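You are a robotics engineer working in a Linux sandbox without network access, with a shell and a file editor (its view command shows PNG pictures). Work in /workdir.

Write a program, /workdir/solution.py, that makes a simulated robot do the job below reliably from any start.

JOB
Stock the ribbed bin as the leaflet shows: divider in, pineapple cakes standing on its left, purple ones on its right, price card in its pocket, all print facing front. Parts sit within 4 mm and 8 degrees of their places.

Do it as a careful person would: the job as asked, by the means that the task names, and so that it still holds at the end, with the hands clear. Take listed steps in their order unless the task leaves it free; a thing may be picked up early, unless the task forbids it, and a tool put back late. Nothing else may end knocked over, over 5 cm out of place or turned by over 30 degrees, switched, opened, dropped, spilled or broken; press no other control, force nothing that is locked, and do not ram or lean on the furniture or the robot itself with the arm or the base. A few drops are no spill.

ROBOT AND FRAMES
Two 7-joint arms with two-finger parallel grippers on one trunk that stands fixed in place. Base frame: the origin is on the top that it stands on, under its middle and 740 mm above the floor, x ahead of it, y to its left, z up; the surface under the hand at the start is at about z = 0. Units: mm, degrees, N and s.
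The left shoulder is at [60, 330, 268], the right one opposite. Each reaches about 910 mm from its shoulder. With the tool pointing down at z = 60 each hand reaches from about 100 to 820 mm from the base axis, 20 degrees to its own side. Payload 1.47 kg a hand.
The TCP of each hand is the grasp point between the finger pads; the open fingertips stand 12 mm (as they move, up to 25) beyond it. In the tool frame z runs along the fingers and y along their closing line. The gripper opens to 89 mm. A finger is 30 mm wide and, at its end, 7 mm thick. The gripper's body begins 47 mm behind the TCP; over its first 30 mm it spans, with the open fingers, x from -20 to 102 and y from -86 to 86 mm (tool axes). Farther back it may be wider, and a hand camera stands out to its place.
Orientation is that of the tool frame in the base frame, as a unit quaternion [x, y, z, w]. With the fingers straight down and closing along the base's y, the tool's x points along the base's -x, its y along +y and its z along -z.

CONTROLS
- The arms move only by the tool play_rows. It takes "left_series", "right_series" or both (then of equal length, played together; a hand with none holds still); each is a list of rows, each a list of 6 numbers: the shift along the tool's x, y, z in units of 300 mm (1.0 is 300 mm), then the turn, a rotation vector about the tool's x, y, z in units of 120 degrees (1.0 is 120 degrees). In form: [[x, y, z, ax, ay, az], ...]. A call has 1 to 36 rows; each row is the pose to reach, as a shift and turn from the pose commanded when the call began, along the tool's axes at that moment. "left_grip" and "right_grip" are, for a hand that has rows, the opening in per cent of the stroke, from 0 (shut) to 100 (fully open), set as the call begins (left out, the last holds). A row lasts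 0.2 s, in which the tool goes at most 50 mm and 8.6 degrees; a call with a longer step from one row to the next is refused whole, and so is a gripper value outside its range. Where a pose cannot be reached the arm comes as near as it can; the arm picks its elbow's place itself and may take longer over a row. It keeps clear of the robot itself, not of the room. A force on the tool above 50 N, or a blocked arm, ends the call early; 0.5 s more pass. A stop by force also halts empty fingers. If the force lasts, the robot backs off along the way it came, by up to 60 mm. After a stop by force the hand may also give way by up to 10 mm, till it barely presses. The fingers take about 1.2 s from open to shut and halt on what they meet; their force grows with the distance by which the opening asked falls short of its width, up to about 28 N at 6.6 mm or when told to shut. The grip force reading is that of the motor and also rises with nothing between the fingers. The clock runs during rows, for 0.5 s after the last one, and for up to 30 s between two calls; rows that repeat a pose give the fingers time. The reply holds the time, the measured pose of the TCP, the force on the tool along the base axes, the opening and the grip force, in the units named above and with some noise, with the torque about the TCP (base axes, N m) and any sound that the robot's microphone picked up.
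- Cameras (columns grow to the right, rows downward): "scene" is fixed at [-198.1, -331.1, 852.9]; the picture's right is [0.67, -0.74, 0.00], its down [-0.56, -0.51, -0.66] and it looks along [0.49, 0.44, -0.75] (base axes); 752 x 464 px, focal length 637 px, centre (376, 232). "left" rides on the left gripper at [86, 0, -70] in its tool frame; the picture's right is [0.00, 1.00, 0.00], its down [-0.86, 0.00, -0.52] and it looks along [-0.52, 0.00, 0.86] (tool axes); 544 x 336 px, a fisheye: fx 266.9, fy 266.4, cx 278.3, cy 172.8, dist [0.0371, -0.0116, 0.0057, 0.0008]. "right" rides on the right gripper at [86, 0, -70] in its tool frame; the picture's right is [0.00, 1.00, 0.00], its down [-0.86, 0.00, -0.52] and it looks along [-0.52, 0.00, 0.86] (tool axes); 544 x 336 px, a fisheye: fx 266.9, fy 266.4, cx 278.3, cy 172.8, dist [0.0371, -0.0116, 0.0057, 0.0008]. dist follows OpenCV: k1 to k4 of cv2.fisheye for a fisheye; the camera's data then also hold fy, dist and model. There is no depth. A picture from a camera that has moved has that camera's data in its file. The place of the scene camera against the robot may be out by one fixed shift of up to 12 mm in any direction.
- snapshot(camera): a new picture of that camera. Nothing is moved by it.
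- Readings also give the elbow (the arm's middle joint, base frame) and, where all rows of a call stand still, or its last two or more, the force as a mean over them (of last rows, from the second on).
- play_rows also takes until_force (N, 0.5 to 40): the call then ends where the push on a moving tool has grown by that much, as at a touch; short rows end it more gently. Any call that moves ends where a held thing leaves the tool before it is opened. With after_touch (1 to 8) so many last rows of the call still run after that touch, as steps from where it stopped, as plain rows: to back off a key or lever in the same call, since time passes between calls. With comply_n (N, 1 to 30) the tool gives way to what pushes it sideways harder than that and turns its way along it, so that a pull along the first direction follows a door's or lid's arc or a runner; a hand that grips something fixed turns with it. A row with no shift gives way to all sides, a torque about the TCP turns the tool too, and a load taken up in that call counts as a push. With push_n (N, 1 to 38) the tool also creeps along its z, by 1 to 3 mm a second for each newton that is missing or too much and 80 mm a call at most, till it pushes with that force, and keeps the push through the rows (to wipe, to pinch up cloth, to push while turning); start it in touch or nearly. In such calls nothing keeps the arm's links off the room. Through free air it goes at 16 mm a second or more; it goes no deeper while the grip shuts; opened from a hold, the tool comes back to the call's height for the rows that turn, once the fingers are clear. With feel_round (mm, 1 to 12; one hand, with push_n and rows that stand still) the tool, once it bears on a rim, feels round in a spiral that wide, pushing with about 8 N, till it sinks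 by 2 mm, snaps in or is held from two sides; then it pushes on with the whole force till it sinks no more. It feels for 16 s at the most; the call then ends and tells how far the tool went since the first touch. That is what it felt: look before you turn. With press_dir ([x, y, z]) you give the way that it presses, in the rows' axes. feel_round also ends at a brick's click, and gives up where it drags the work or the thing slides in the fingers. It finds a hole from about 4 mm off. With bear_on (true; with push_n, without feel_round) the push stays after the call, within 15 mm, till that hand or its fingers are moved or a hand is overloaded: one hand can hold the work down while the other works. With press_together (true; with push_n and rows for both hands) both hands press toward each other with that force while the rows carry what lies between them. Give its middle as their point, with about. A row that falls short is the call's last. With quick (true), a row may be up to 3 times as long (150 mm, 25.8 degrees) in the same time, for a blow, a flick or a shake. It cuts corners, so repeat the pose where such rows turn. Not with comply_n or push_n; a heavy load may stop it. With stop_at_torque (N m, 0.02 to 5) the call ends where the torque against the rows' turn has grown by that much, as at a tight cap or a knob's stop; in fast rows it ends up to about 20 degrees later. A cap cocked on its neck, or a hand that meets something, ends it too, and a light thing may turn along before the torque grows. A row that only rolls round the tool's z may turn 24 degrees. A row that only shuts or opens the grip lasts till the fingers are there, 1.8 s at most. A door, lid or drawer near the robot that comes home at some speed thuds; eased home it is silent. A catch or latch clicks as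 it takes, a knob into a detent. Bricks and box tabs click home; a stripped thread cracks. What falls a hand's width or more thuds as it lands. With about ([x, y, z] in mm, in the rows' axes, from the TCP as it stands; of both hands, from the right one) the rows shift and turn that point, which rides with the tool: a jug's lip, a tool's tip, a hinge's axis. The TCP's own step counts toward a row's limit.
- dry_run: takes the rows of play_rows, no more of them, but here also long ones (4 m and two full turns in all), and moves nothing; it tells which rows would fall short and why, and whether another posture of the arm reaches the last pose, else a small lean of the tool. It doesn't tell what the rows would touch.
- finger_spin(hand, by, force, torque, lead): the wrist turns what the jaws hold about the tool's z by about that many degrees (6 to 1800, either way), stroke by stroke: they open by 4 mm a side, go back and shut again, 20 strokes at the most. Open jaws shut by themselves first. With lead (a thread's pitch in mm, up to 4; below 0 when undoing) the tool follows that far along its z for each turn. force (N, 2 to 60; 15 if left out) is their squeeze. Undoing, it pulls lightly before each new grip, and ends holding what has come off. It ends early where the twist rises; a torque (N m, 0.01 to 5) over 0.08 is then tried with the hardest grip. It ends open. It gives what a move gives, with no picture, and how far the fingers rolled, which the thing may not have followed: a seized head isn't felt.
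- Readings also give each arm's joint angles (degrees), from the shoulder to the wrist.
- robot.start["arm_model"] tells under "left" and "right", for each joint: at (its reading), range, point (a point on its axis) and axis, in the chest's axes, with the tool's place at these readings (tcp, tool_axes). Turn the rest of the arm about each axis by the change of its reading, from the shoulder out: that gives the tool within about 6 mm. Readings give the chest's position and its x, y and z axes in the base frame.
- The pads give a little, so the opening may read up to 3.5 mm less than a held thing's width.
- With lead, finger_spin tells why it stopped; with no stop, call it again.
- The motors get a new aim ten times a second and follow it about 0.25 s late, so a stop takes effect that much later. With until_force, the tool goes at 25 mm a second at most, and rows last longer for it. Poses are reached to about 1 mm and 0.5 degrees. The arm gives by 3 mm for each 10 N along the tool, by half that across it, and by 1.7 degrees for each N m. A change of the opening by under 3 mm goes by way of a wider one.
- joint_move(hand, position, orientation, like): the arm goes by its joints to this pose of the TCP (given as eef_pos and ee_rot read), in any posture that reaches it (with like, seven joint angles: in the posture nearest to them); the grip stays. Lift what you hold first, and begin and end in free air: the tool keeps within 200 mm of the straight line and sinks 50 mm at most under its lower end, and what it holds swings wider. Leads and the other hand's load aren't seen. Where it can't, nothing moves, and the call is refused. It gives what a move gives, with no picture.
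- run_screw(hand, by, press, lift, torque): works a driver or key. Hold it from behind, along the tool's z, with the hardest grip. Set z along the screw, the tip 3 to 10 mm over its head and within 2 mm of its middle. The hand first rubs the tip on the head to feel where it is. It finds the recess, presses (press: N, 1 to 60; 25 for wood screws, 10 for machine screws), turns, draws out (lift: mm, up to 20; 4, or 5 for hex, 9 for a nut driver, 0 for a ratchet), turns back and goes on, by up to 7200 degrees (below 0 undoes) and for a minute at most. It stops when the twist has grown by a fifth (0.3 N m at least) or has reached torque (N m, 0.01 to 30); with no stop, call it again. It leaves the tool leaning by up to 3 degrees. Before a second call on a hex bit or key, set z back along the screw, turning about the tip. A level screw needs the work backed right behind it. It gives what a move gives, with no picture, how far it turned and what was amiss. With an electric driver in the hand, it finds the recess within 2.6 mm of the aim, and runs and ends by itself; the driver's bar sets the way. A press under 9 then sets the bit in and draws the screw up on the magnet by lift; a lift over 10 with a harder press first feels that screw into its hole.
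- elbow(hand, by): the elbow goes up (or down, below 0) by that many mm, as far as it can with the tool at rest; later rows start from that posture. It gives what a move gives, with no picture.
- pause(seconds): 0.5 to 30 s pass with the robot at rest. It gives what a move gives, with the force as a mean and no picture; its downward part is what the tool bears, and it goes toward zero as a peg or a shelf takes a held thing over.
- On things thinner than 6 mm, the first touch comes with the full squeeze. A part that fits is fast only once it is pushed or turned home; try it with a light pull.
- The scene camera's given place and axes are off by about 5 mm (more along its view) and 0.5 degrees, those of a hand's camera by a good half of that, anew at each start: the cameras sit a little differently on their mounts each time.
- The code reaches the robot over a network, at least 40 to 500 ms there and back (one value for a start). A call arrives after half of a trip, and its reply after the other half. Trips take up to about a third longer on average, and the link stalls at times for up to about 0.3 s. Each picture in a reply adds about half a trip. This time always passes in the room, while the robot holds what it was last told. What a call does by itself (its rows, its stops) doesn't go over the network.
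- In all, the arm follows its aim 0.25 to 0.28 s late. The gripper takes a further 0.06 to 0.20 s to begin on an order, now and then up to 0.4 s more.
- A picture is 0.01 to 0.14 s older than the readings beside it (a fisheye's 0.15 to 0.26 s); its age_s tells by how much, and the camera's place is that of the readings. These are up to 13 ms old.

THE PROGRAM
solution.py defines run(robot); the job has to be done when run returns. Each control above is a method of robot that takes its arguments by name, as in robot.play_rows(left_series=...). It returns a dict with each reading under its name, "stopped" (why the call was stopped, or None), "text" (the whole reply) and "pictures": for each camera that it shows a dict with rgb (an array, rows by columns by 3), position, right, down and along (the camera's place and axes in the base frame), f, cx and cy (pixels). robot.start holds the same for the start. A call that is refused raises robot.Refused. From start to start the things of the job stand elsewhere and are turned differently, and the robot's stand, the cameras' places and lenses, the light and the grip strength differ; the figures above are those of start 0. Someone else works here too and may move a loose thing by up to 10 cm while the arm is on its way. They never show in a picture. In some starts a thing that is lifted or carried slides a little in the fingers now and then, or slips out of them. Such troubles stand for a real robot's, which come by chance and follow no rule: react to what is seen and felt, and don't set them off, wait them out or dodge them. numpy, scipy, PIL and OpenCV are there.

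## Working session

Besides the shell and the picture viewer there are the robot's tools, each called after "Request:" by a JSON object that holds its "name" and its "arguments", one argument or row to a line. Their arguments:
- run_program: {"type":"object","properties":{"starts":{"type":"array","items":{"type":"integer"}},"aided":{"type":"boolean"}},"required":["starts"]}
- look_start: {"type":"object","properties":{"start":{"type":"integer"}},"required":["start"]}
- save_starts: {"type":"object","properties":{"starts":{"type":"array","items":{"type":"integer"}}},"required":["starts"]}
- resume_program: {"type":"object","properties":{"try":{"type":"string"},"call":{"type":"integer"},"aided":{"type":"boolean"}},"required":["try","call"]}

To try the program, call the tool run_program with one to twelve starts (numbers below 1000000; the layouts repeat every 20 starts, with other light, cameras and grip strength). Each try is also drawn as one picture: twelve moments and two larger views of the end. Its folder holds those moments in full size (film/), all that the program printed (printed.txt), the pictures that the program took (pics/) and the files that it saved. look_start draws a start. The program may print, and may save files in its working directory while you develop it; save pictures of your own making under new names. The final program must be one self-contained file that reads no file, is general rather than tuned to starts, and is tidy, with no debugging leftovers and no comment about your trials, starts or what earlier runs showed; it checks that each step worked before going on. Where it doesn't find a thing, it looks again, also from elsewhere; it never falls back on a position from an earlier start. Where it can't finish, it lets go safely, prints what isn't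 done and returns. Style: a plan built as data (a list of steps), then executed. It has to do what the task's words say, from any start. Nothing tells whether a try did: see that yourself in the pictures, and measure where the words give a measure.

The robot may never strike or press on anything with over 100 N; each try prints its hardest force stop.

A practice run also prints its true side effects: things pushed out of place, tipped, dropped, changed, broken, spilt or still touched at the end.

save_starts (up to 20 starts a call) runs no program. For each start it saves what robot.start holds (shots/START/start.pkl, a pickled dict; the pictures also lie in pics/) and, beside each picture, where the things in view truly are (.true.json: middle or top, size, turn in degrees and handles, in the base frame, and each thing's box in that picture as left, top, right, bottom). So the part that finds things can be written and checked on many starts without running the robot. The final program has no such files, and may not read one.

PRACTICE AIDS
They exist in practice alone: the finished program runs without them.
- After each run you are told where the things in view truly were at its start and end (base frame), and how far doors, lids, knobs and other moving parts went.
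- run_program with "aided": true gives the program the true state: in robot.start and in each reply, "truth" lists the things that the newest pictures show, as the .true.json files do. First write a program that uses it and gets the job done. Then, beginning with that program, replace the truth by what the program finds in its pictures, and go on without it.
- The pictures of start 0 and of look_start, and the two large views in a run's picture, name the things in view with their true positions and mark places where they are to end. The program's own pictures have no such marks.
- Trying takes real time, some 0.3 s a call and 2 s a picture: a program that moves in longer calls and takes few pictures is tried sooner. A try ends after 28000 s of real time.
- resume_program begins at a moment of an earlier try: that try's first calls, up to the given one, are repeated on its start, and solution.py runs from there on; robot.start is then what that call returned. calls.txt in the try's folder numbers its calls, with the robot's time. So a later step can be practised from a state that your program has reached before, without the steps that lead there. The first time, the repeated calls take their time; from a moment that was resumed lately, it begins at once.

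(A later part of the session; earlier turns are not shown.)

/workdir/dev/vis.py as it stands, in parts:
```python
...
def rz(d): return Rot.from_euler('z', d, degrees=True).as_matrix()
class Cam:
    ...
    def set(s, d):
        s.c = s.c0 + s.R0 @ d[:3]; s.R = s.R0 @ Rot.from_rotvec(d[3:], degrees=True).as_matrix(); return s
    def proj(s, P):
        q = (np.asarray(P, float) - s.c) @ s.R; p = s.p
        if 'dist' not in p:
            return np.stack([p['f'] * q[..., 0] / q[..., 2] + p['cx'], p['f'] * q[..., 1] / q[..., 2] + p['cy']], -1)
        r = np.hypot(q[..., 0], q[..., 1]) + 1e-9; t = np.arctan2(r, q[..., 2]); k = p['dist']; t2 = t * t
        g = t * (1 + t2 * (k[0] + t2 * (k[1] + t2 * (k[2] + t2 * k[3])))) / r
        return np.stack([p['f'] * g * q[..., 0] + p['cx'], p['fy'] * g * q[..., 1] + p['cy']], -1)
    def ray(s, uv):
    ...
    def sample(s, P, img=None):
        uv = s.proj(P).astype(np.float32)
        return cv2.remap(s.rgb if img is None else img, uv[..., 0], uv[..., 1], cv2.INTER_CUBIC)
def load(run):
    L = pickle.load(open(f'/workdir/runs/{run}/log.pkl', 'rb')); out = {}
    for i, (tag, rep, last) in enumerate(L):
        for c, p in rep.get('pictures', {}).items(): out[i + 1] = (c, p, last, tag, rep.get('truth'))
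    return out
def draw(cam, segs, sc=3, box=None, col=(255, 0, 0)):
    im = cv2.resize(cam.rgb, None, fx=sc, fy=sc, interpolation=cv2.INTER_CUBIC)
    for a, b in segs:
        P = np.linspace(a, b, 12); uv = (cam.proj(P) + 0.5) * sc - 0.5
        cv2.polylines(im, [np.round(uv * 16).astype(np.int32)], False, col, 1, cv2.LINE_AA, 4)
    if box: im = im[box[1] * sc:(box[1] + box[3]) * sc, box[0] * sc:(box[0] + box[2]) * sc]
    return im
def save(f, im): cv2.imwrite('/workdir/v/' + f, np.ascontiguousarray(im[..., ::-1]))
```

View /workdir/v/a.png

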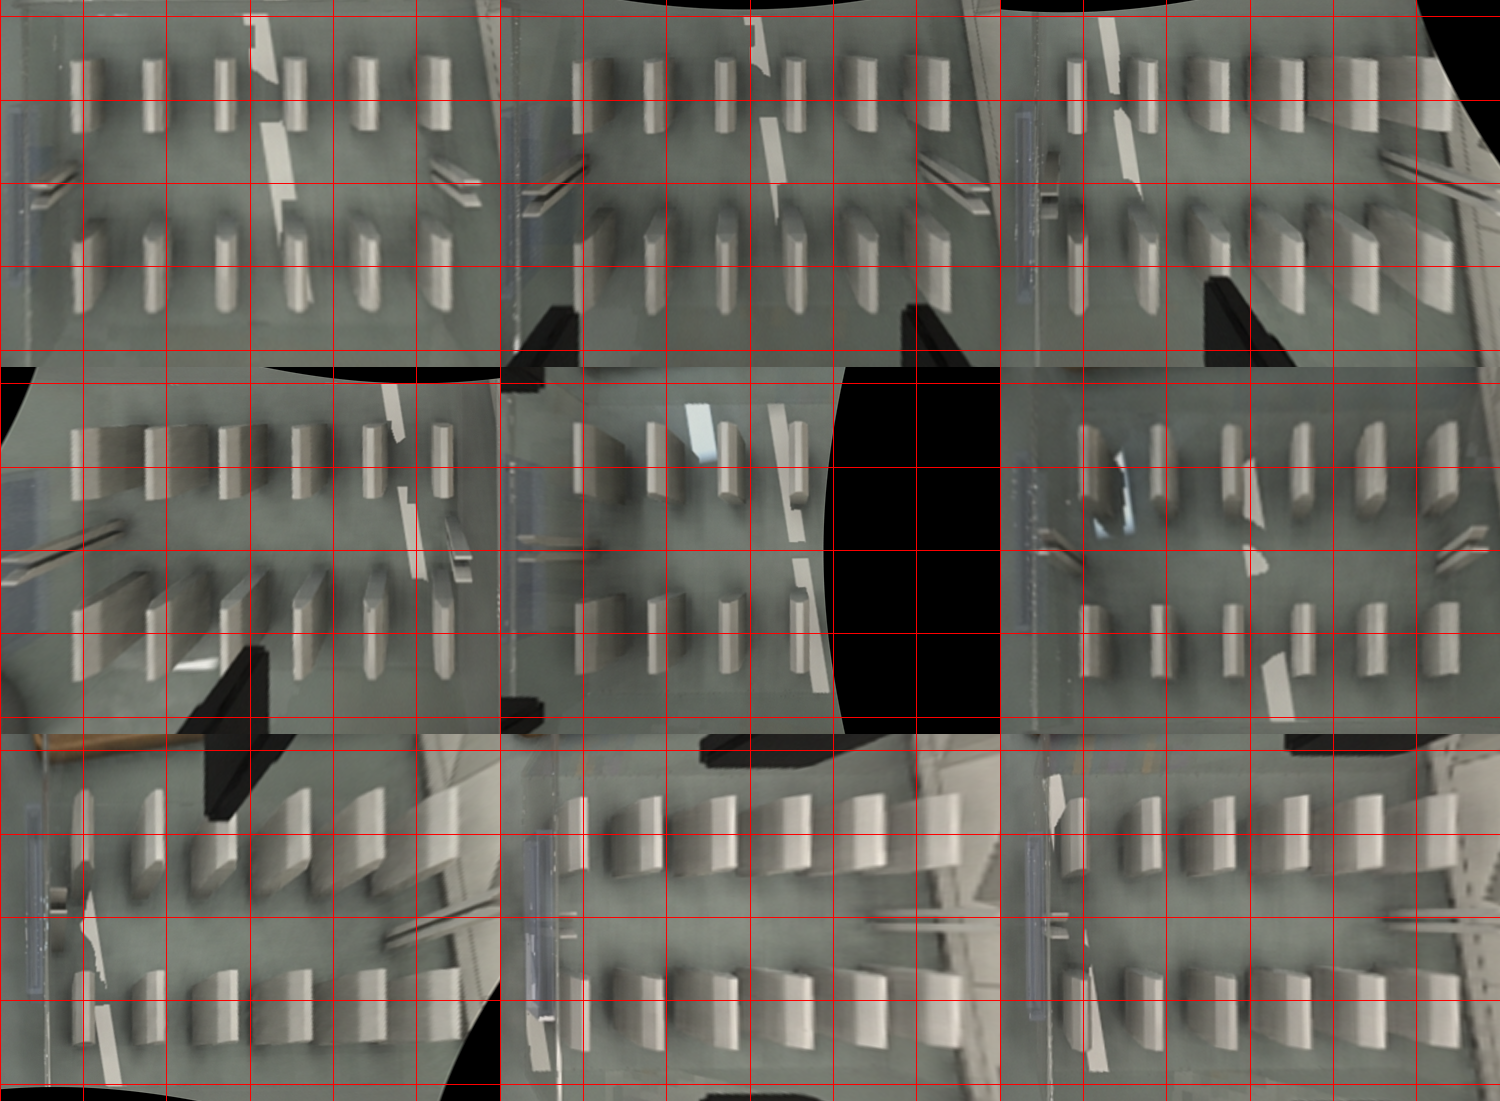

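```bash
cd /workdir; cat >> dev/vis.py <<'EOF'

def prism(poly, lo, hi, axis):
    """poly: (u, z) corners, extruded along axis (0: x, 1: y). Returns vertices, edges (i, j, f1, f2), normals, offsets."""
    poly = np.array(poly, float); n = len(poly); o = 1 - axis
    V = np.zeros((2 * n, 3)); V[:n, axis] = lo; V[n:, axis] = hi; V[:, o] = np.tile(poly[:, 0], 2); V[:, 2] = np.tile(poly[:, 1], 2)
    N = np.zeros((n + 2, 3)); d = np.roll(poly, -1, 0) - poly
    N[:n, o] = d[:, 1]; N[:n, 2] = -d[:, 0]; N[n, axis] = -1; N[n + 1, axis] = 1
    N /= np.linalg.norm(N, axis=1, keepdims=True)
    if N[0] @ (V[0] - V.mean(0)) < 0: N[:n] *= -1
    off = np.r_[(N[:n] * V[:n]).sum(1), -lo, hi]
    E = [(i, i + n, (i - 1) % n, i) for i in range(n)] + [(i, (i + 1) % n, i, n) for i in range(n)] + [(i + n, (i + 1) % n + n, i, n + 1) for i in range(n)]
    return V, np.array(E), N, off
def hidden(P, c, solids):
    d = c - P; out = np.zeros(len(P), bool)
    for V, E, N, off in solids:
        a = off - 0.15 - P @ N.T; b = d @ N.T
        t = a / np.where(abs(b) < 1e-9, 1e-9, b)
        out |= np.maximum(np.where(b < 0, t, -1).max(1), 0) < np.minimum(np.where(b >= 0, t, 2).min(1), 1)
    return out
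EOF
cat > dev/t2.py <<'EOF'
from vis import *
D = load('004_start0')
keys=[11,13,15,17,19,21,23,25,27,50,52,54,56,58]
names='pitch col L w t h1 h2'.split()
def ribs(g):
    p,col,L,w,t,h1,h2=g; S=[]
    for k in range(6):
        x=(k-2.5)*p
        for s in(-1,1): S.append(prism([(x-w,3),(x+w,3),(x+w,h1),(x+t,h2),(x-t,h2),(x-w,h1)],s*col-L/2,s*col+L/2,1))
    return S
x=np.r_[260+6,110,-9, np.zeros(12), 43,53,44,6,2,30,38]
cams={k:Cam(D[k][1]) for k in keys}
G={k:cv2.GaussianBlur(cams[k].rgb.astype(np.float32).mean(2),(0,0),0.6) for k in keys}
def setc(x):
    for k in keys: cams[k].set(x[3:9] if D[k][0]=='left' else x[9:15])
def world(x,P): return P@rz(x[2]).T+[x[0],x[1],0]
for it,rng in enumerate([7,5,4,3,2,2,1.5,1.5,1.5]):
    setc(x); S=ribs(x[15:]); obs=[]
    for k in keys:
        cam=cams[k]; c=(cam.c-[x[0],x[1],0])@rz(x[2]); I=[];J=[];T=[];IN=[];K=[]
        base=0
        for V,E,N,off in S:
            vis=N@c-off>0.03*np.linalg.norm(c-V[0])
            for i,j,f,g in E:
                if not(vis[f] or vis[g]): continue
                if (not vis[f]) or (vis[g] and N[g,2]>N[f,2]): f,g=g,f
                if N[f,2]<0.1: continue
                kind=0 if not vis[g] else (1 if N[g,2]<0.1 else 2)
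                if it<4 and (kind==2 or (kind==1 and abs(N[g,0])>.5)): continue
                l=np.linalg.norm(V[i]-V[j]); m=max(1,int(l/5))
                cen=V[abs(V@N[f]-off[f])<1e-6].mean(0)
                for t in (np.arange(m)+.5)/m: I.append(base+i);J.append(base+j);T.append(t);IN.append(cen);K.append(kind)
            base+=len(V)
        VV=np.vstack([s[0] for s in S]); I=np.array(I);J=np.array(J);T=np.array(T)[:,None]
        P=VV[I]*(1-T)+VV[J]*T; ok=~hidden(P,c,S)
        uv=cam.proj(world(x,P)); tg=cam.proj(world(x,P+0.01*(VV[J]-VV[I])))-uv; n=np.stack([-tg[:,1],tg[:,0]],1); n/=np.linalg.norm(n,axis=1,keepdims=True)
        n*=np.sign(((cam.proj(world(x,P+0.02*(np.array(IN)-P)))-uv)*n).sum(1))[:,None]
        ss=np.arange(-rng-.5,rng+.51,.25); Q=uv[:,None]+ss[None,:,None]*n[:,None]
        prof=map_coordinates(G[k],[Q[...,1],Q[...,0]],order=3,mode='nearest'); gr=prof[:,4:]-prof[:,:-4]; ss=ss[2:-2]
        a=gr.argmax(1); ok&=(a>0)&(a<len(ss)-1)&(uv[:,0]>4)&(uv[:,0]<540)&(uv[:,1]>4)&(uv[:,1]<332)&(prof.min(1)>40); a=a.clip(1,len(ss)-2); r=np.arange(len(a))
        g0,g1,g2=gr[r,a-1],gr[r,a],gr[r,a+1]; s=ss[a]+.25*.5*(g0-g2)/np.minimum(g0-2*g1+g2,-1e-6); ok&=g1>3
        obs.append((k,I[ok],J[ok],T[ok],(uv+s[:,None]*n)[ok],n[ok],np.minimum(g1[ok]/15,1),np.array(K)[ok]))
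    def res(y):
        setc(y); VV=np.vstack([s[0] for s in ribs(y[15:])]); out=[]
        for k,I,J,T,m,n,w,K in obs: out.append(w*((cams[k].proj(world(y,VV[I]*(1-T)+VV[J]*T))-m)*n).sum(1))
        return np.concatenate(out+[y[3:15]/np.tile([3,3,3,.3,.3,.3],2)*.3,(y[15:]-x[15:])*(np.array([1,1,1,30,30,30,1]) if it<4 else .01)])
    r=least_squares(res,x,loss='soft_l1',f_scale=.3); x=r.x
    print(it,len(r.fun),np.round(np.median(abs(r.fun)),3),np.round(x,2).tolist())
i=0
for o in obs:
    n=len(o[1]); e=r.fun[i:i+n]; i+=n; print(o[0],n,np.round(np.median(abs(e)),2),[np.round(np.median(e[o[7]==q]),2) for q in range(3)])
np.save('x004.npy',x); setc(x); S=ribs(x[15:])
ims=[]
for k,box in[(15,(230,30,260,220)),(58,(130,10,260,220))]:
    segs=[(world(x,V[i]),world(x,V[j])) for V,E,N,o in S for i,j,_,_ in E if max(V[i,2],V[j,2])>10]
    ims.append(draw(cams[k],segs,3,box))
save('a.png',np.hstack(ims))
EOF
cd dev; time python3 t2.py
```

```text
0 2008 0.321 [268.55, 109.32, -8.59, 2.35, -0.48, -1.53, -0.07, -0.02, -0.07, 2.5, -0.64, 0.56, -0.12, 0.03, 0.16, 43.92, 53.69, 42.81, 6.13, 2.38, 30.02, 38.52]
1 2001 0.258 [268.65, 109.39, -8.63, 2.44, -0.4, -2.19, -0.08, -0.06, -0.01, 3.03, -0.29, 0.02, -0.11, -0.06, 0.2, 43.93, 53.88, 42.83, 6.19, 2.48, 30.03, 39.03]
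2 1987 0.251 [268.68, 109.38, -8.64, 2.46, -0.44, -2.33, -0.1, -0.06, -0.01, 3.04, -0.22, -0.08, -0.11, -0.06, 0.2, 43.94, 53.91, 42.87, 6.24, 2.49, 30.04, 39.11]
3 1972 0.239 [268.71, 109.37, -8.64, 2.43, -0.44, -2.39, -0.1, -0.05, -0.0, 3.05, -0.16, -0.08, -0.11, -0.06, 0.21, 43.95, 53.92, 42.88, 6.29, 2.51, 30.04, 39.12]
4 4290 0.185 [268.67, 109.47, -8.6, 2.34, 0.1, -4.01, -0.17, -0.03, -0.04, 3.14, 0.35, -1.64, -0.19, -0.06, 0.18, 43.95, 53.9, 42.87, 6.01, 2.26, 34.12, 41.07]
5 4752 0.174 [268.66, 109.49, -8.59, 2.27, 0.11, -4.09, -0.19, -0.01, -0.04, 3.1, 0.3, -1.67, -0.21, -0.06, 0.16, 43.95, 53.87, 42.74, 5.97, 2.25, 34.33, 41.15]
6 4663 0.166 [268.67, 109.48, -8.58, 2.28, 0.07, -4.11, -0.19, -0.01, -0.05, 3.12, 0.35, -1.68, -0.2, -0.06, 0.16, 43.95, 53.88, 42.72, 5.95, 2.23, 34.33, 41.14]
7 4662 0.166 [268.67, 109.48, -8.58, 2.28, 0.07, -4.11, -0.19, -0.01, -0.05, 3.12, 0.35, -1.69, -0.2, -0.06, 0.16, 43.95, 53.88, 42.72, 5.95, 2.23, 34.33, 41.14]
8 4662 0.166 [268.67, 109.48, -8.58, 2.28, 0.07, -4.11, -0.19, -0.01, -0.05, 3.12, 0.35, -1.69, -0.2, -0.06, 0.16, 43.95, 53.88, 42.72, 5.95, 2.23, 34.33, 41.14]
11 412 0.17 [np.float64(-0.03), np.float64(0.04), np.float64(0.03)]
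13 391 0.14 [np.float64(0.06), np.float64(-0.08), np.float64(-0.05)]
15 342 0.15 [np.float64(0.04), np.float64(-0.09), np.float64(0.07)]
17 372 0.18 [np.float64(-0.06), np.float64(0.08), np.float64(0.05)]
19 311 0.19 [np.float64(0.12), np.float64(0.16), np.float64(-0.04)]
21 246 0.17 [np.float64(0.1), np.float64(-0.04), np.float64(-0.09)]
23 228 0.13 [np.float64(0.02), np.float64(0.0), np.float64(-0.14)]
25 390 0.19 [np.float64(-0.07), np.float64(0.06), np.float64(0.05)]
27 350 0.14 [np.float64(0.03), np.float64(-0.01), np.float64(0.07)]
50 371 0.18 [np.float64(-0.03), np.float64(0.07), np.float64(-0.04)]
52 354 0.18 [np.float64(0.13), np.float64(-0.08), np.float64(0.08)]
54 282 0.16 [np.float64(0.11), np.float64(-0.02), np.float64(0.13)]
56 354 0.15 [np.float64(0.0), np.float64(-0.04), np.float64(0.06)]
58 240 0.19 [np.float64(-0.04), np.float64(0.1), np.float64(0.0)]
real	0m3.023s
user	0m5.144s
sys	0m0.080s
```

View /workdir/v/a.png

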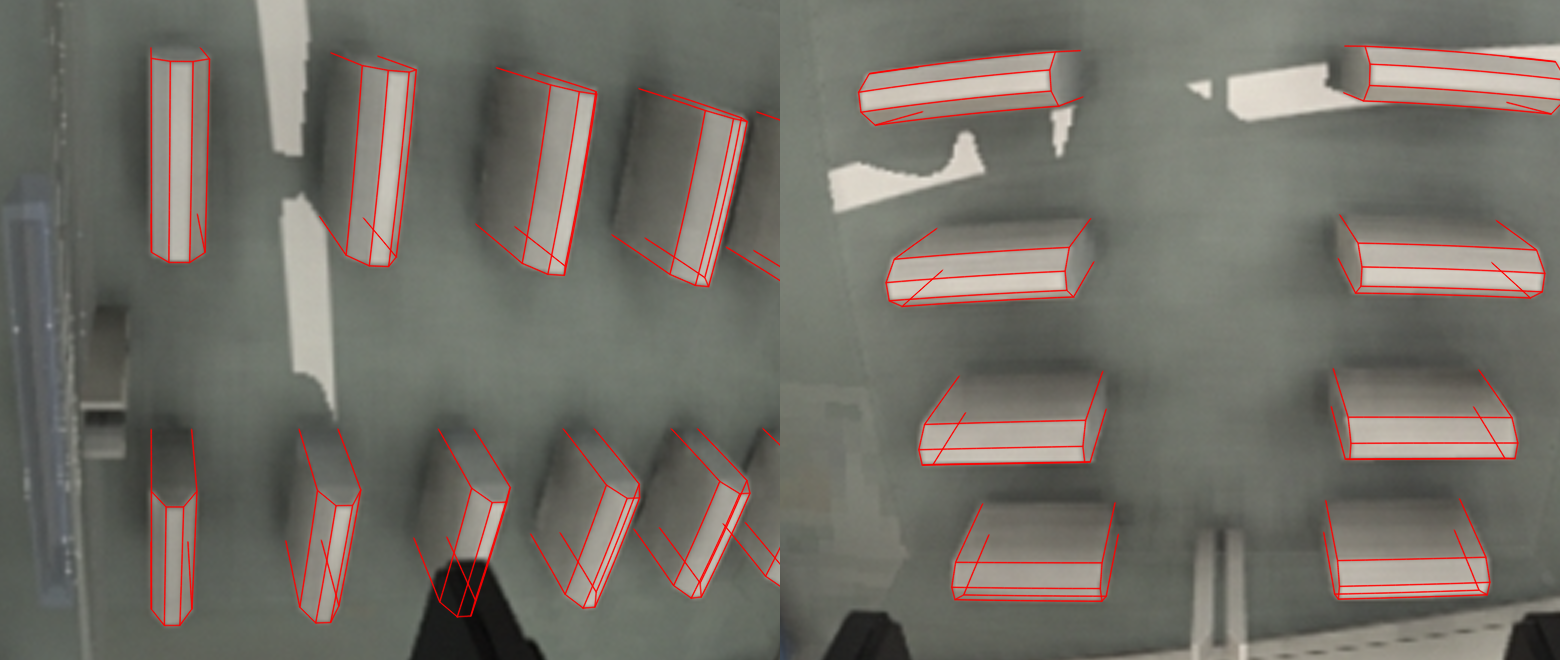

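```bash
cd /workdir; cat > dev/t3.py <<'EOF'
from vis import *
D = load('004_start0'); x=np.load('x004.npy')
cams={k:Cam(D[k][1], x[3:9] if D[k][0]=='left' else x[9:15]) for k in D}
C=np.array([x[0],x[1],0]); B=rz(x[2])
org={15:(190,85,0,0),27:(200,85,760,0),56:(180,20,0,600),23:(180,160,760,600),17:(220,30,0,1200),58:(180,120,760,1200)}
def tri(name,*obs):
    A=np.zeros((3,3)); b=np.zeros(3); U=[]
    for k,u,v in obs:
        o=org[k]; uv=np.array([(u-o[2]+.5)/4-.5+o[0],(v-o[3]+.5)/4-.5+o[1]]); U.append(uv)
        c=cams[k]; d=c.ray(uv); M=np.eye(3)-np.outer(d,d); A+=M; b+=M@c.c
    P=np.linalg.solve(A,b); print(name,np.round(B.T@(P-C),1),[np.round(np.linalg.norm(cams[o[0]].proj(P)-u),1) for o,u in zip(obs,U)])
tri('front post L outer, inner end',(15,327,316),(27,1032,370),(56,408,833),(23,1100,872))
tri('front post R outer, inner end',(15,326,390),(27,1028,297),(56,321,833),(23,1197,874))
tri('front post L outer, wall end',(15,268,316),(27,1084,370),(23,1100,932))
tri('back post L outer, inner end',(17,358,1720),(58,1184,1620))
tri('back post L outer, wall end',(17,418,1720),(58,1184,1652))
tri('back post R outer, wall end',(17,412,1795),(58,1110,1652))
tri('pocket outer L top',(15,164,55),(27,1153,572),(56,677,708),(23,822,1000))
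tri('pocket outer R top',(15,214,586),(27,1178,27),(56,52,722),(23,1480,998))
tri('pocket wall L top',(15,222,48),(27,1112,574),(56,676,757),(23,817,955))
tri('pocket wall R top',(15,256,585),(27,1114,27),(56,55,770),(23,1485,953))
# side views of the pocket: rectify on planes
def rect(k,o,u,v,w,h,res=.2):
    a,b=np.meshgrid(np.arange(0,w,res),np.arange(0,h,res)); P=np.array(o,float)+a[...,None]*np.array(u)+b[...,None]*np.array(v)
    im=cams[k].sample(C+P@B.T).astype(float); lo,hi=np.percentile(im,[1,99]); im=np.clip((im-lo)/(hi-lo)*255,0,255).astype('uint8').copy()
    for t in range(0,w,10): cv2.line(im,(int(t/res),0),(int(t/res),8),(255,0,0),1)
    for t in range(0,h,10): cv2.line(im,(0,int(t/res)),(8,int(t/res)),(255,0,0),1)
    return im
import sys
z=float(sys.argv[1])
save('a.png',np.vstack([np.hstack([rect(k,(-160,60,z),(1,0,0),(0,-1,0),50,120) for k in (15,27,56,52,54,23)]),np.hstack([rect(k,(-139,75,70),(0,-1,0),(0,0,-1),150,75) for k in (54,52)])]))
EOF
cd dev; python3 t3.py 40
```

```text
front post L outer, inner end [-121.6    6.9   56.8] [np.float64(0.5), np.float64(1.1), np.float64(0.6), np.float64(0.7)]
front post R outer, inner end [-121.8   -7.1   57.2] [np.float64(0.2), np.float64(0.6), np.float64(0.1), np.float64(0.6)]
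front post L outer, wall end [-130.8    6.9   57.1] [np.float64(0.3), np.float64(0.1), np.float64(0.3)]
back post L outer, inner end [113.4   7.5  57.8] [np.float64(0.1), np.float64(0.1)]
back post L outer, wall end [122.8   7.4  57.3] [np.float64(0.2), np.float64(0.2)]
back post R outer, wall end [123.3  -7.3  56.4] [np.float64(0.1), np.float64(0.1)]
pocket outer L top [-143.5   50.3   58.6] [np.float64(0.1), np.float64(0.4), np.float64(0.3), np.float64(0.6)]
pocket outer R top [-143.5  -50.5   58.7] [np.float64(0.3), np.float64(0.9), np.float64(0.6), np.float64(1.1)]
pocket wall L top [-135.6   50.7   58.4] [np.float64(0.6), np.float64(0.9), np.float64(0.5), np.float64(1.2)]
pocket wall R top [-135.2  -50.5   58.7] [np.float64(0.7), np.float64(0.6), np.float64(0.2), np.float64(0.8)]
```

View /workdir/v/a.png

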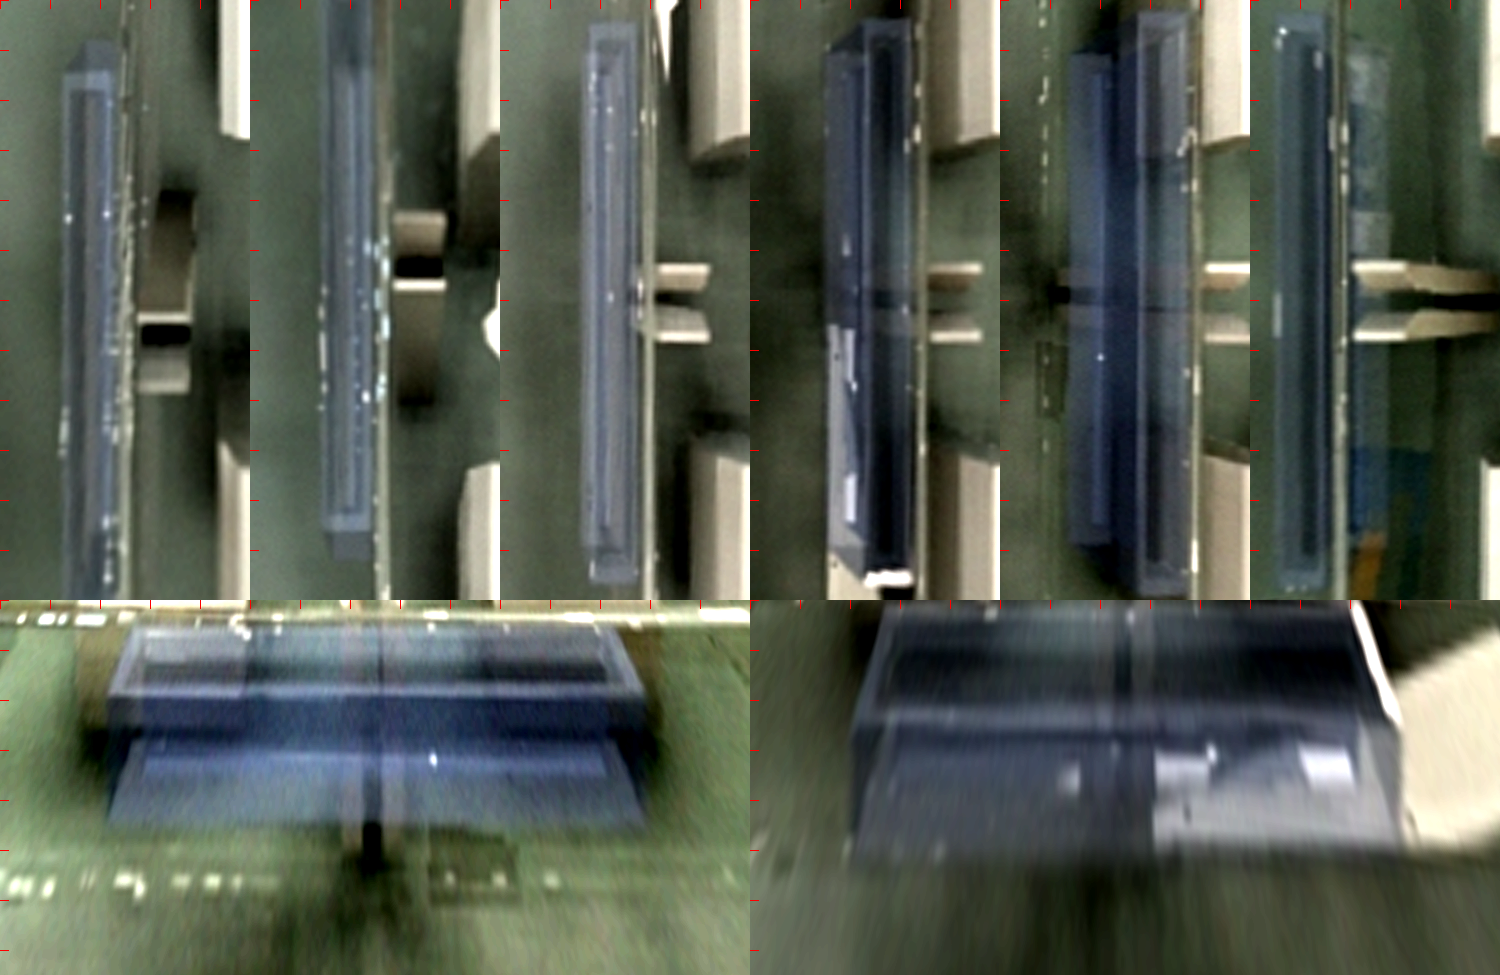

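```bash
cd /workdir/dev; cat > t4.py <<'EOF'
exec(open('t3.py').read().split("tri('front")[0])
def rect(k,o,u,v,w,h,res=.2,tick=5):
    a,b=np.meshgrid(np.arange(0,w,res),np.arange(0,h,res)); P=np.array(o,float)+a[...,None]*np.array(u)+b[...,None]*np.array(v)
    im=cams[k].sample(C+P@B.T).astype(float); lo,hi=np.percentile(im,[1,99]); im=np.clip((im-lo)/(hi-lo)*255,0,255).astype('uint8').copy()
    for t in range(0,w,tick): cv2.line(im,(int(t/res),0),(int(t/res),8),(255,0,0),1)
    for t in range(0,h,tick): cv2.line(im,(0,int(t/res)),(8,int(t/res)),(255,0,0),1)
    return im
a=np.hstack([rect(k,(-150,55,58.5),(1,0,0),(0,-1,0),30,65,.1) for k in (15,27,56,54,23)])
b=np.hstack([rect(54,(-143.5,75,70),(0,-1,0),(0,0,-1),150,70,.2,10),rect(23,(-122,15,65),(0,-1,0),(0,0,-1),30,70,.2,10),rect(58,(114,15,65),(0,-1,0),(0,0,-1),30,70,.2,10),rect(21,(-122,15,65),(0,-1,0),(0,0,-1),30,70,.2,10),rect(17,(100,30,105),(1,0,0),(0,-1,0),60,70,.2,10)])
save('a.png',np.vstack([a,b]))
EOF
python3 t4.py
```

```text
(no output)
```

View /workdir/v/a.png

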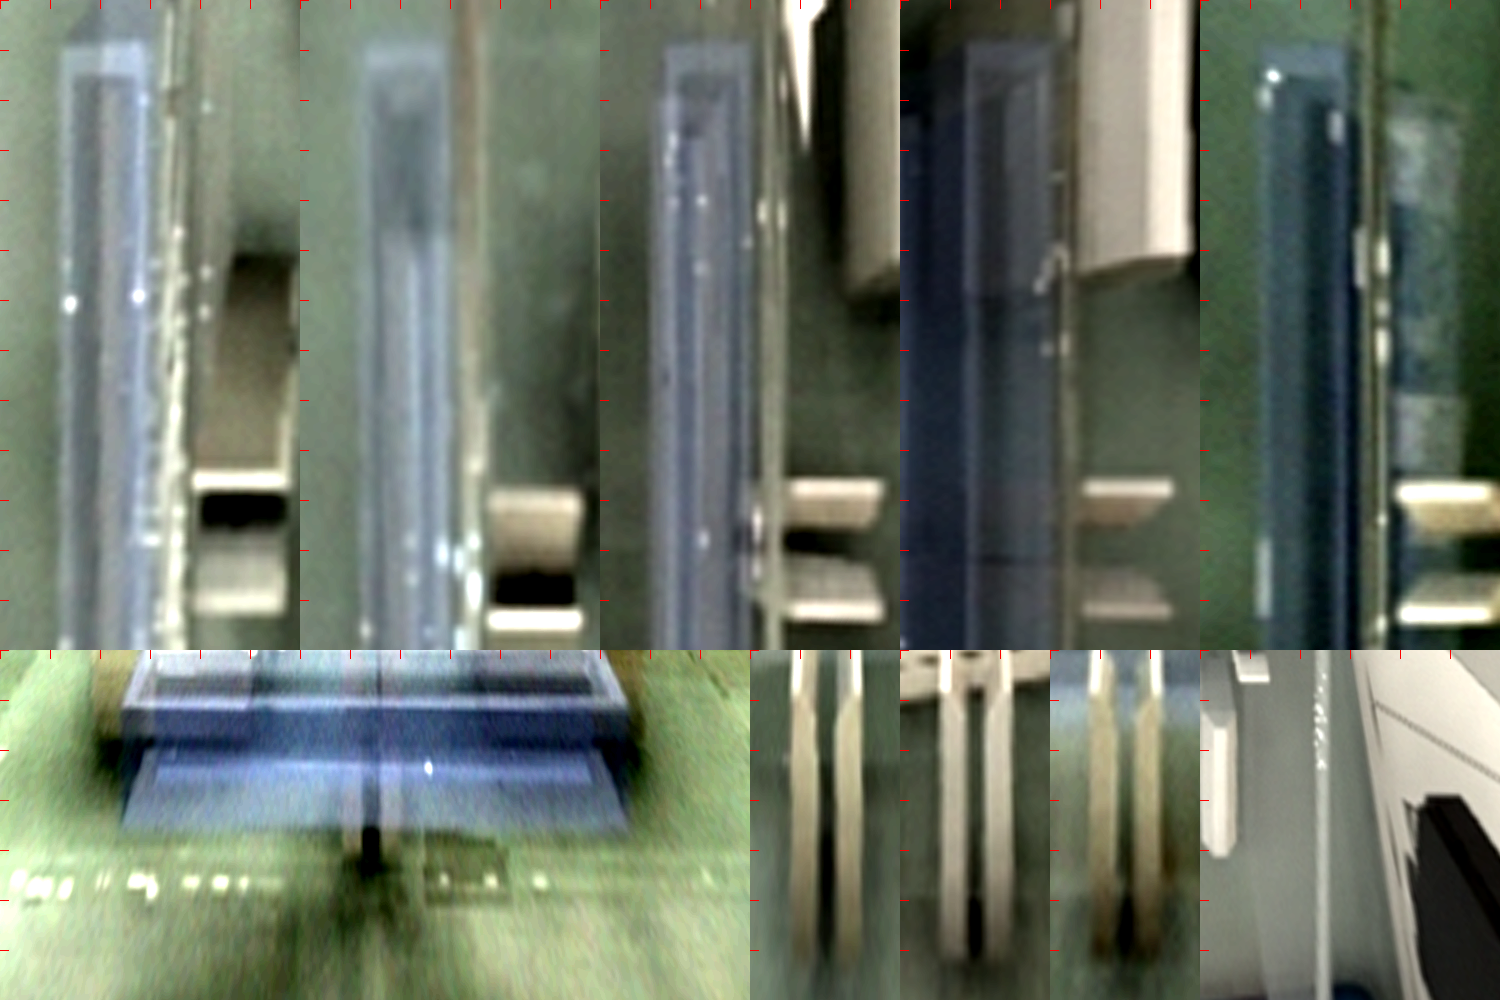

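```bash
cd /workdir; cat > dev/base.py <<'EOF'
import numpy as np, cv2, pickle, time
from scipy.spatial.transform import Rotation as Rot

DOWN = np.diag([-1.0, 1.0, -1.0])
def rz(d): return Rot.from_euler('z', d, degrees=True).as_matrix()
def ry(d): return Rot.from_euler('y', d, degrees=True).as_matrix()
def rx(d): return Rot.from_euler('x', d, degrees=True).as_matrix()
def tool(yaw, pitch=0.0, roll=0.0):
    return rz(yaw) @ DOWN @ ry(pitch) @ rx(roll)

class Bot:
    def __init__(s, robot):
        s.r = robot; s.last = robot.start; s.log = []; s.n = 0
        s.ang = {h: np.zeros(3) for h in ('left', 'right')}
    def meas(s, h):
        return np.array(s.last[h + '_eef_pos'], float), Rot.from_quat(s.last[h + '_ee_rot']).as_matrix()
    def take(s, rep, tag=''):
        if 'time' in rep: s.last = rep
        s.n += 1
        s.log.append((tag, rep, s.last))
        return rep
    def move(s, h, p, ang=None, grip=None, step=40.0, turn=8.0, hold=0, tag='', **kw):
        p0, R0 = s.meas(h); p = np.array(p, float)
        a0 = s.ang[h]; a1 = np.zeros(3)
        if ang is None: ang = a0
        a1[:len(np.atleast_1d(ang))] = ang
        n = int(max(1, np.ceil(np.linalg.norm(p - p0) / step), np.ceil(np.linalg.norm(a1 - a0) / turn)))
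        if n + hold > 36 or abs(a1[0] - a0[0]) > 170:
            s.move(h, (p + p0) / 2, (a0 + a1) / 2, grip, step, turn)
            return s.move(h, p, a1, grip, step, turn, hold, tag, **kw)
        rows = []
        for k in range(1, n + 1):
            R = tool(*(a0 + (a1 - a0) * k / n))
            rows.append(list(R0.T @ (p - p0) * k / n / 300) + list(Rot.from_matrix(R0.T @ R).as_rotvec(degrees=True) / 120))
        rows += [rows[-1]] * hold
        a = {h + '_series': [[float(x) for x in r] for r in rows]}
        if grip is not None: a[h + '_grip'] = float(grip)
        t = time.time()
        rep = s.take(s.r.play_rows(**a, **kw), tag)
        s.ang[h] = a1
        s.show(h, tag, p, R)
        return rep
    def grip(s, h, g, hold=1):
        s.take(s.r.play_rows(**{h + '_series': [[0.] * 6] * hold, h + '_grip': float(g)}), 'grip'); s.show(h, 'grip')
    def show(s, h, tag, p=None, R=None):
        rep = s.last; pm, Rm = s.meas(h); f = lambda v, d=1: ' '.join('%.*f' % (d, x) for x in v)
        print(s.n, tag, h[0], 't', rep['time'], 'p', f(pm), ('err ' + f(pm - p) + ' | ' + f(Rot.from_matrix(Rm @ R.T).as_rotvec(degrees=True))) if p is not None else '', 'F', f(rep.get(h + '_mean force', rep[h + '_wrist_force'])), 'gap', rep[h + '_finger_gap'], rep[h + '_gripper_force'], 'J', f(rep[h + '_joint angles'], 0), rep['stopped'] or '', [l for l in rep['text'].split('\n') if not l.startswith(('left', 'right', 'time', 'chest'))] or '')
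    def snap(s, cam, tag=''):
        rep = s.take(s.r.snapshot(camera=cam), tag)
        print(s.n, 'snap', cam, tag)
        return rep
    def save(s):
        pickle.dump(s.log, open('log.pkl', 'wb'))
EOF
cat dev/base.py > solution.py; cat >> solution.py <<'EOF'

def run(robot):
    b = Bot(robot)
    C = np.array([268.67, 109.48, 0.]); Y = -8.58; B = rz(Y)
    def bp(x, y, z): return C + B @ [x, y, z]
    def fine(h, p, ang=None, **k):
        b.move(h, p, ang, hold=1, **k); b.move(h, p, ang, hold=1, tag='fine')
    try:
        b.move('right', [300, -250, 300], -90)
        b.move('left', [285, 426, 300], -180, grip=30)
        b.move('left', [285, 426, 150], -180)
        for i in range(2): b.take(robot.pause(seconds=1.0)); b.show('left', 'pause')
        for i in range(2): b.move('left', [285, 426, 150], -180, tag='fine')
        b.snap('left')
        fine('left', [285, 426, 91], step=20)
        b.grip('left', 0); b.snap('left')
        b.move('left', [285, 426, 215], step=20, hold=2)
        b.move('left', bp(-4, 0, 215), -180 + Y)
        b.move('left', bp(-4, 0, 215), tag='fine')
        b.snap('left')
        b.move('right', bp(-4, -230, 160), [-270 + Y, -30], hold=1); b.snap('right')
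        fine('left', bp(-4, 0, 150), step=10, until_force=4)
        b.snap('left'); b.snap('right')
        b.move('left', bp(-4, 0, 82), step=5, until_force=4)
        b.snap('left')
        b.grip('left', 30)
        b.move('left', bp(-4, 0, 220))
        b.move('right', [300, -250, 300], -90)
        # pack
        b.move('left', [373, 325, 220], -90, grip=42)
        fine('left', [373, 325, 130]); b.snap('left')
        b.move('left', [373, 325, 73], step=10, until_force=4, hold=2); b.snap('left')
        b.grip('left', 0); b.snap('left')
        b.move('left', [373, 325, 200], step=20, hold=2); b.snap('left')
        fine('left', bp(88, 54, 200), -90 + Y); b.snap('left')
        fine('left', bp(88, 54, 125), step=20); b.snap('left')
        b.move('left', bp(88, 54, 64), step=5, until_force=4); b.snap('left')
        b.grip('left', 42); b.snap('left')
        b.move('left', bp(88, 54, 200), step=20, hold=1); b.snap('left')
        b.move('left', [197, 325, 220], -90, grip=42)
        fine('left', [197, 325, 130]); b.snap('left')
        b.move('left', [197, 325, 73], step=10, until_force=4, hold=2); b.snap('left')
        b.grip('left', 28); b.snap('left')
        b.move('left', [197, 325, 200], step=20, hold=2); b.snap('left')
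        fine('left', bp(-88, -54, 200), -90 + Y); b.snap('left')
        fine('left', bp(-88, -54, 125), step=20); b.snap('left')
        b.move('left', bp(-88, -54, 64), step=5, until_force=4); b.snap('left')
        b.grip('left', 42)
        b.move('left', bp(-88, -54, 200), step=20, hold=1); b.snap('left')
        b.move('left', [300, 400, 300], -90)
        # card
        b.move('right', [305, -245, 200], -180, grip=25)
        fine('right', [305, -245, 110]); b.snap('right')
        fine('right', [305, -245, 70], step=10); b.snap('right')
        b.grip('right', 0); b.snap('right')
        b.move('right', [305, -245, 200], step=20, hold=2); b.snap('right')
        b.move('right', bp(-139.3, 20, 200), -90 + Y)
        fine('right', bp(-139.3, 20, 128)); b.snap('right')
        b.move('right', bp(-139.3, 20, 92), step=4, until_force=3); b.snap('right')
        b.grip('right', 15)
        b.move('right', bp(-139.3, 20, 180), step=20, hold=1); b.snap('right')
    finally:
        b.save()
EOF
```

```text
(no output)
```

Request:
{"name": "run_program", "arguments": {
  "starts": [0],
  "aided": true
}}

```text
start 0: the program ran to its end; ended at 153 s after 94 calls; force stops 0; side effects: none; picture: runs/005_start0/film.png
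truly, at the start (base frame, mm): ribbed cake bin middle [260.0, 111.0, 53.0], turned -99.0 degrees; bin divider middle [285.0, 426.0, 52.0], turned -90.0 degrees; sleeved price card middle [285.0, -245.0, 37.0], turned -180.0 degrees; purple yam cake pack middle [197.0, 325.0, 45.0], turned -90.0 degrees; pineapple cake pack middle [241.0, 325.0, 45.0], turned -90.0 degrees; pineapple cake pack middle [285.0, 325.0, 45.0], turned 90.0 degrees; purple yam cake pack middle [329.0, 325.0, 45.0], turned -90.0 degrees; pineapple cake pack middle [373.0, 325.0, 45.0], turned -90.0 degrees; purple yam cake pack middle [197.0, -145.0, 45.0], turned 90.0 degrees; pineapple cake pack middle [241.0, -145.0, 45.0], turned -90.0 degrees; purple yam cake pack middle [285.0, -145.0, 45.0], turned -90.0 degrees; pineapple cake pack middle [329.0, -145.0, 45.0], turned -90.0 degrees; purple yam cake pack middle [373.0, -145.0, 45.0], turned -90.0 degrees; cake display leaflet middle [526.0, 90.0, 133.0], turned -90.0 degrees; blue cake tray middle [285.0, -180.0, 23.0], turned -90.0 degrees
truly, at the end (base frame, mm): ribbed cake bin middle [263.0, 111.0, 53.0], turned -99.0 degrees; bin divider middle [267.0, 111.0, 48.0], turned -99.0 degrees; sleeved price card middle [75.0, 166.0, 1.0], turned 85.0 degrees; purple yam cake pack middle [197.0, 325.0, 45.0], turned -90.0 degrees; pineapple cake pack middle [241.0, 325.0, 45.0], turned -90.0 degrees; pineapple cake pack middle [285.0, 325.0, 45.0], turned 90.0 degrees; purple yam cake pack middle [327.0, 325.0, 45.0], turned -90.0 degrees; pineapple cake pack middle [367.0, 151.0, 41.0], turned -99.0 degrees; purple yam cake pack middle [197.0, -145.0, 45.0], turned 90.0 degrees; pineapple cake pack middle [241.0, -145.0, 45.0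], turned -90.0 degrees; purple yam cake pack middle [285.0, -145.0, 45.0], turned -90.0 degrees; pineapple cake pack middle [329.0, -145.0, 45.0], turned -90.0 degrees; purple yam cake pack middle [373.0, -145.0, 45.0], turned -90.0 degrees; brown cake tray middle [285.0, 360.0, 23.0], turned -90.0 degrees; blue cake tray middle [285.0, -180.0, 23.0], turned -90.0 degrees; cake display leaflet middle [526.0, 90.0, 133.0], turned -90.0 degrees
4.8 0.1 J -4 -70 66 156 60 81 99  
68 snap left 
69  l t 117.6 p 174.0 70.0 67.0 err 0.4 0.8 3.0 | 0.1 0.1 0.4 F -0.2 -0.2 -0.6 gap 24.8 0.1 J -6 -68 78 159 71 74 98 stopped in row 13 (left hand): the force on the tool changed by as much as was asked; the commanded pose now lies on the row's line, as far along as the tool got ["stopped in row 13 (left hand): the force on the tool changed by as much as was asked; the commanded pose now lies on the row's line, as far along as the tool got"]
70 snap left 
71 grip l t 119.6 p 174.0 70.0 67.0  F 0.2 -0.1 0.2 gap 36.7 0.1 J -6 -68 78 159 72 74 98  
72  l t 122.1 p 171.6 70.0 199.6 err -2.0 0.8 -0.4 | 0.2 -0.3 -0.2 F -0.4 -0.1 -0.6 gap 36.7 0.1 J -4 -70 53 149 49 89 102  
73 snap left 
74  l t 125.6 p 299.6 402.8 299.0 err -0.4 2.8 -1.0 | -0.2 0.1 -0.1 F 0.4 0.9 0.6 gap 36.7 0.0 J -29 -47 8 143 6 84 66  
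75  r t 129.0 p 305.8 -244.9 200.7 err 0.8 0.1 0.7 | -0.0 0.1 -0.0 F 0.6 -0.7 -0.3 gap 21.9 0.1 J 8 -43 10 157 8 66 12  
76  r t 130.7 p 305.1 -245.5 109.0 err 0.1 -0.5 -1.0 | -0.0 0.1 0.1 F -0.4 0.4 0.0 gap 21.9 0.0 J 8 -33 12 167 10 46 12  
77 fine r t 132.0 p 305.2 -245.4 109.8 err 0.2 -0.4 -0.2 | -0.0 0.1 0.1 F 0.2 -0.8 0.2 gap 22.5 0.0 J 8 -33 12 167 10 46 12  
78 snap right 
79  r t 134.4 p 303.9 -243.4 71.0 err -1.1 1.6 1.0 | -0.0 0.1 0.1 F -0.4 -0.1 0.2 gap 21.9 0.1 J 8 -25 14 170 10 35 12  
80 fine r t 135.8 p 305.2 -245.1 69.8 err 0.2 -0.1 -0.2 | 0.3 -0.3 -0.3 F 0.8 0.0 0.2 gap 22.2 0.0 J 8 -25 13 170 10 34 12  
81 snap right 
82 grip r t 138.3 p 305.0 -245.3 69.7  F 0.0 -0.8 0.1 gap 1.6 24.5 J 8 -25 14 171 10 34 13  
83 snap right 
84  r t 141.6 p 304.7 -246.3 200.1 err -0.3 -1.3 0.1 | -0.0 0.3 -0.2 F -0.4 -0.0 -0.0 gap 1.6 24.4 J 8 -43 10 157 8 66 12  
85 snap right 
86  r t 145.3 p 141.4 131.6 201.8 err 7.5 -18.4 1.8 | 0.3 -0.0 -3.3 F -0.6 0.2 -0.2 gap 1.6 23.5 J 36 2 44 120 -1 58 3  
87  r t 146.5 p 141.8 131.3 200.4 err 7.9 -18.7 72.4 | 0.3 -0.2 -3.4 F 1.1 0.2 -1.6 gap 1.6 23.7 J 36 2 44 120 -2 58 3  
88 fine r t 147.6 p 141.8 131.3 200.5 err 7.9 -18.7 72.5 | 0.3 -0.2 -3.4 F 0.3 0.6 0.3 gap 1.6 23.6 J 36 2 44 120 -2 58 3  
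89 snap right 
90  r t 149.3 p 141.8 131.3 200.5 err 7.9 -18.7 108.5 | 0.3 -0.2 -3.4 F 0.2 0.0 -0.8 gap 1.6 24.0 J 36 2 44 120 -2 58 3  
91 snap right 
92 grip r t 151.7 p 141.8 131.3 200.5  F -0.1 -0.2 -0.1 gap 12.8 0.0 J 36 2 44 120 -2 58 3  
93  r t 152.8 p 141.8 131.3 200.5 err 7.9 -18.7 20.5 | 0.3 -0.2 -3.2 F 0.7 -0.2 -0.5 gap 12.8 0.0 J 36 2 44 120 -2 58 3  
94 snap right
```

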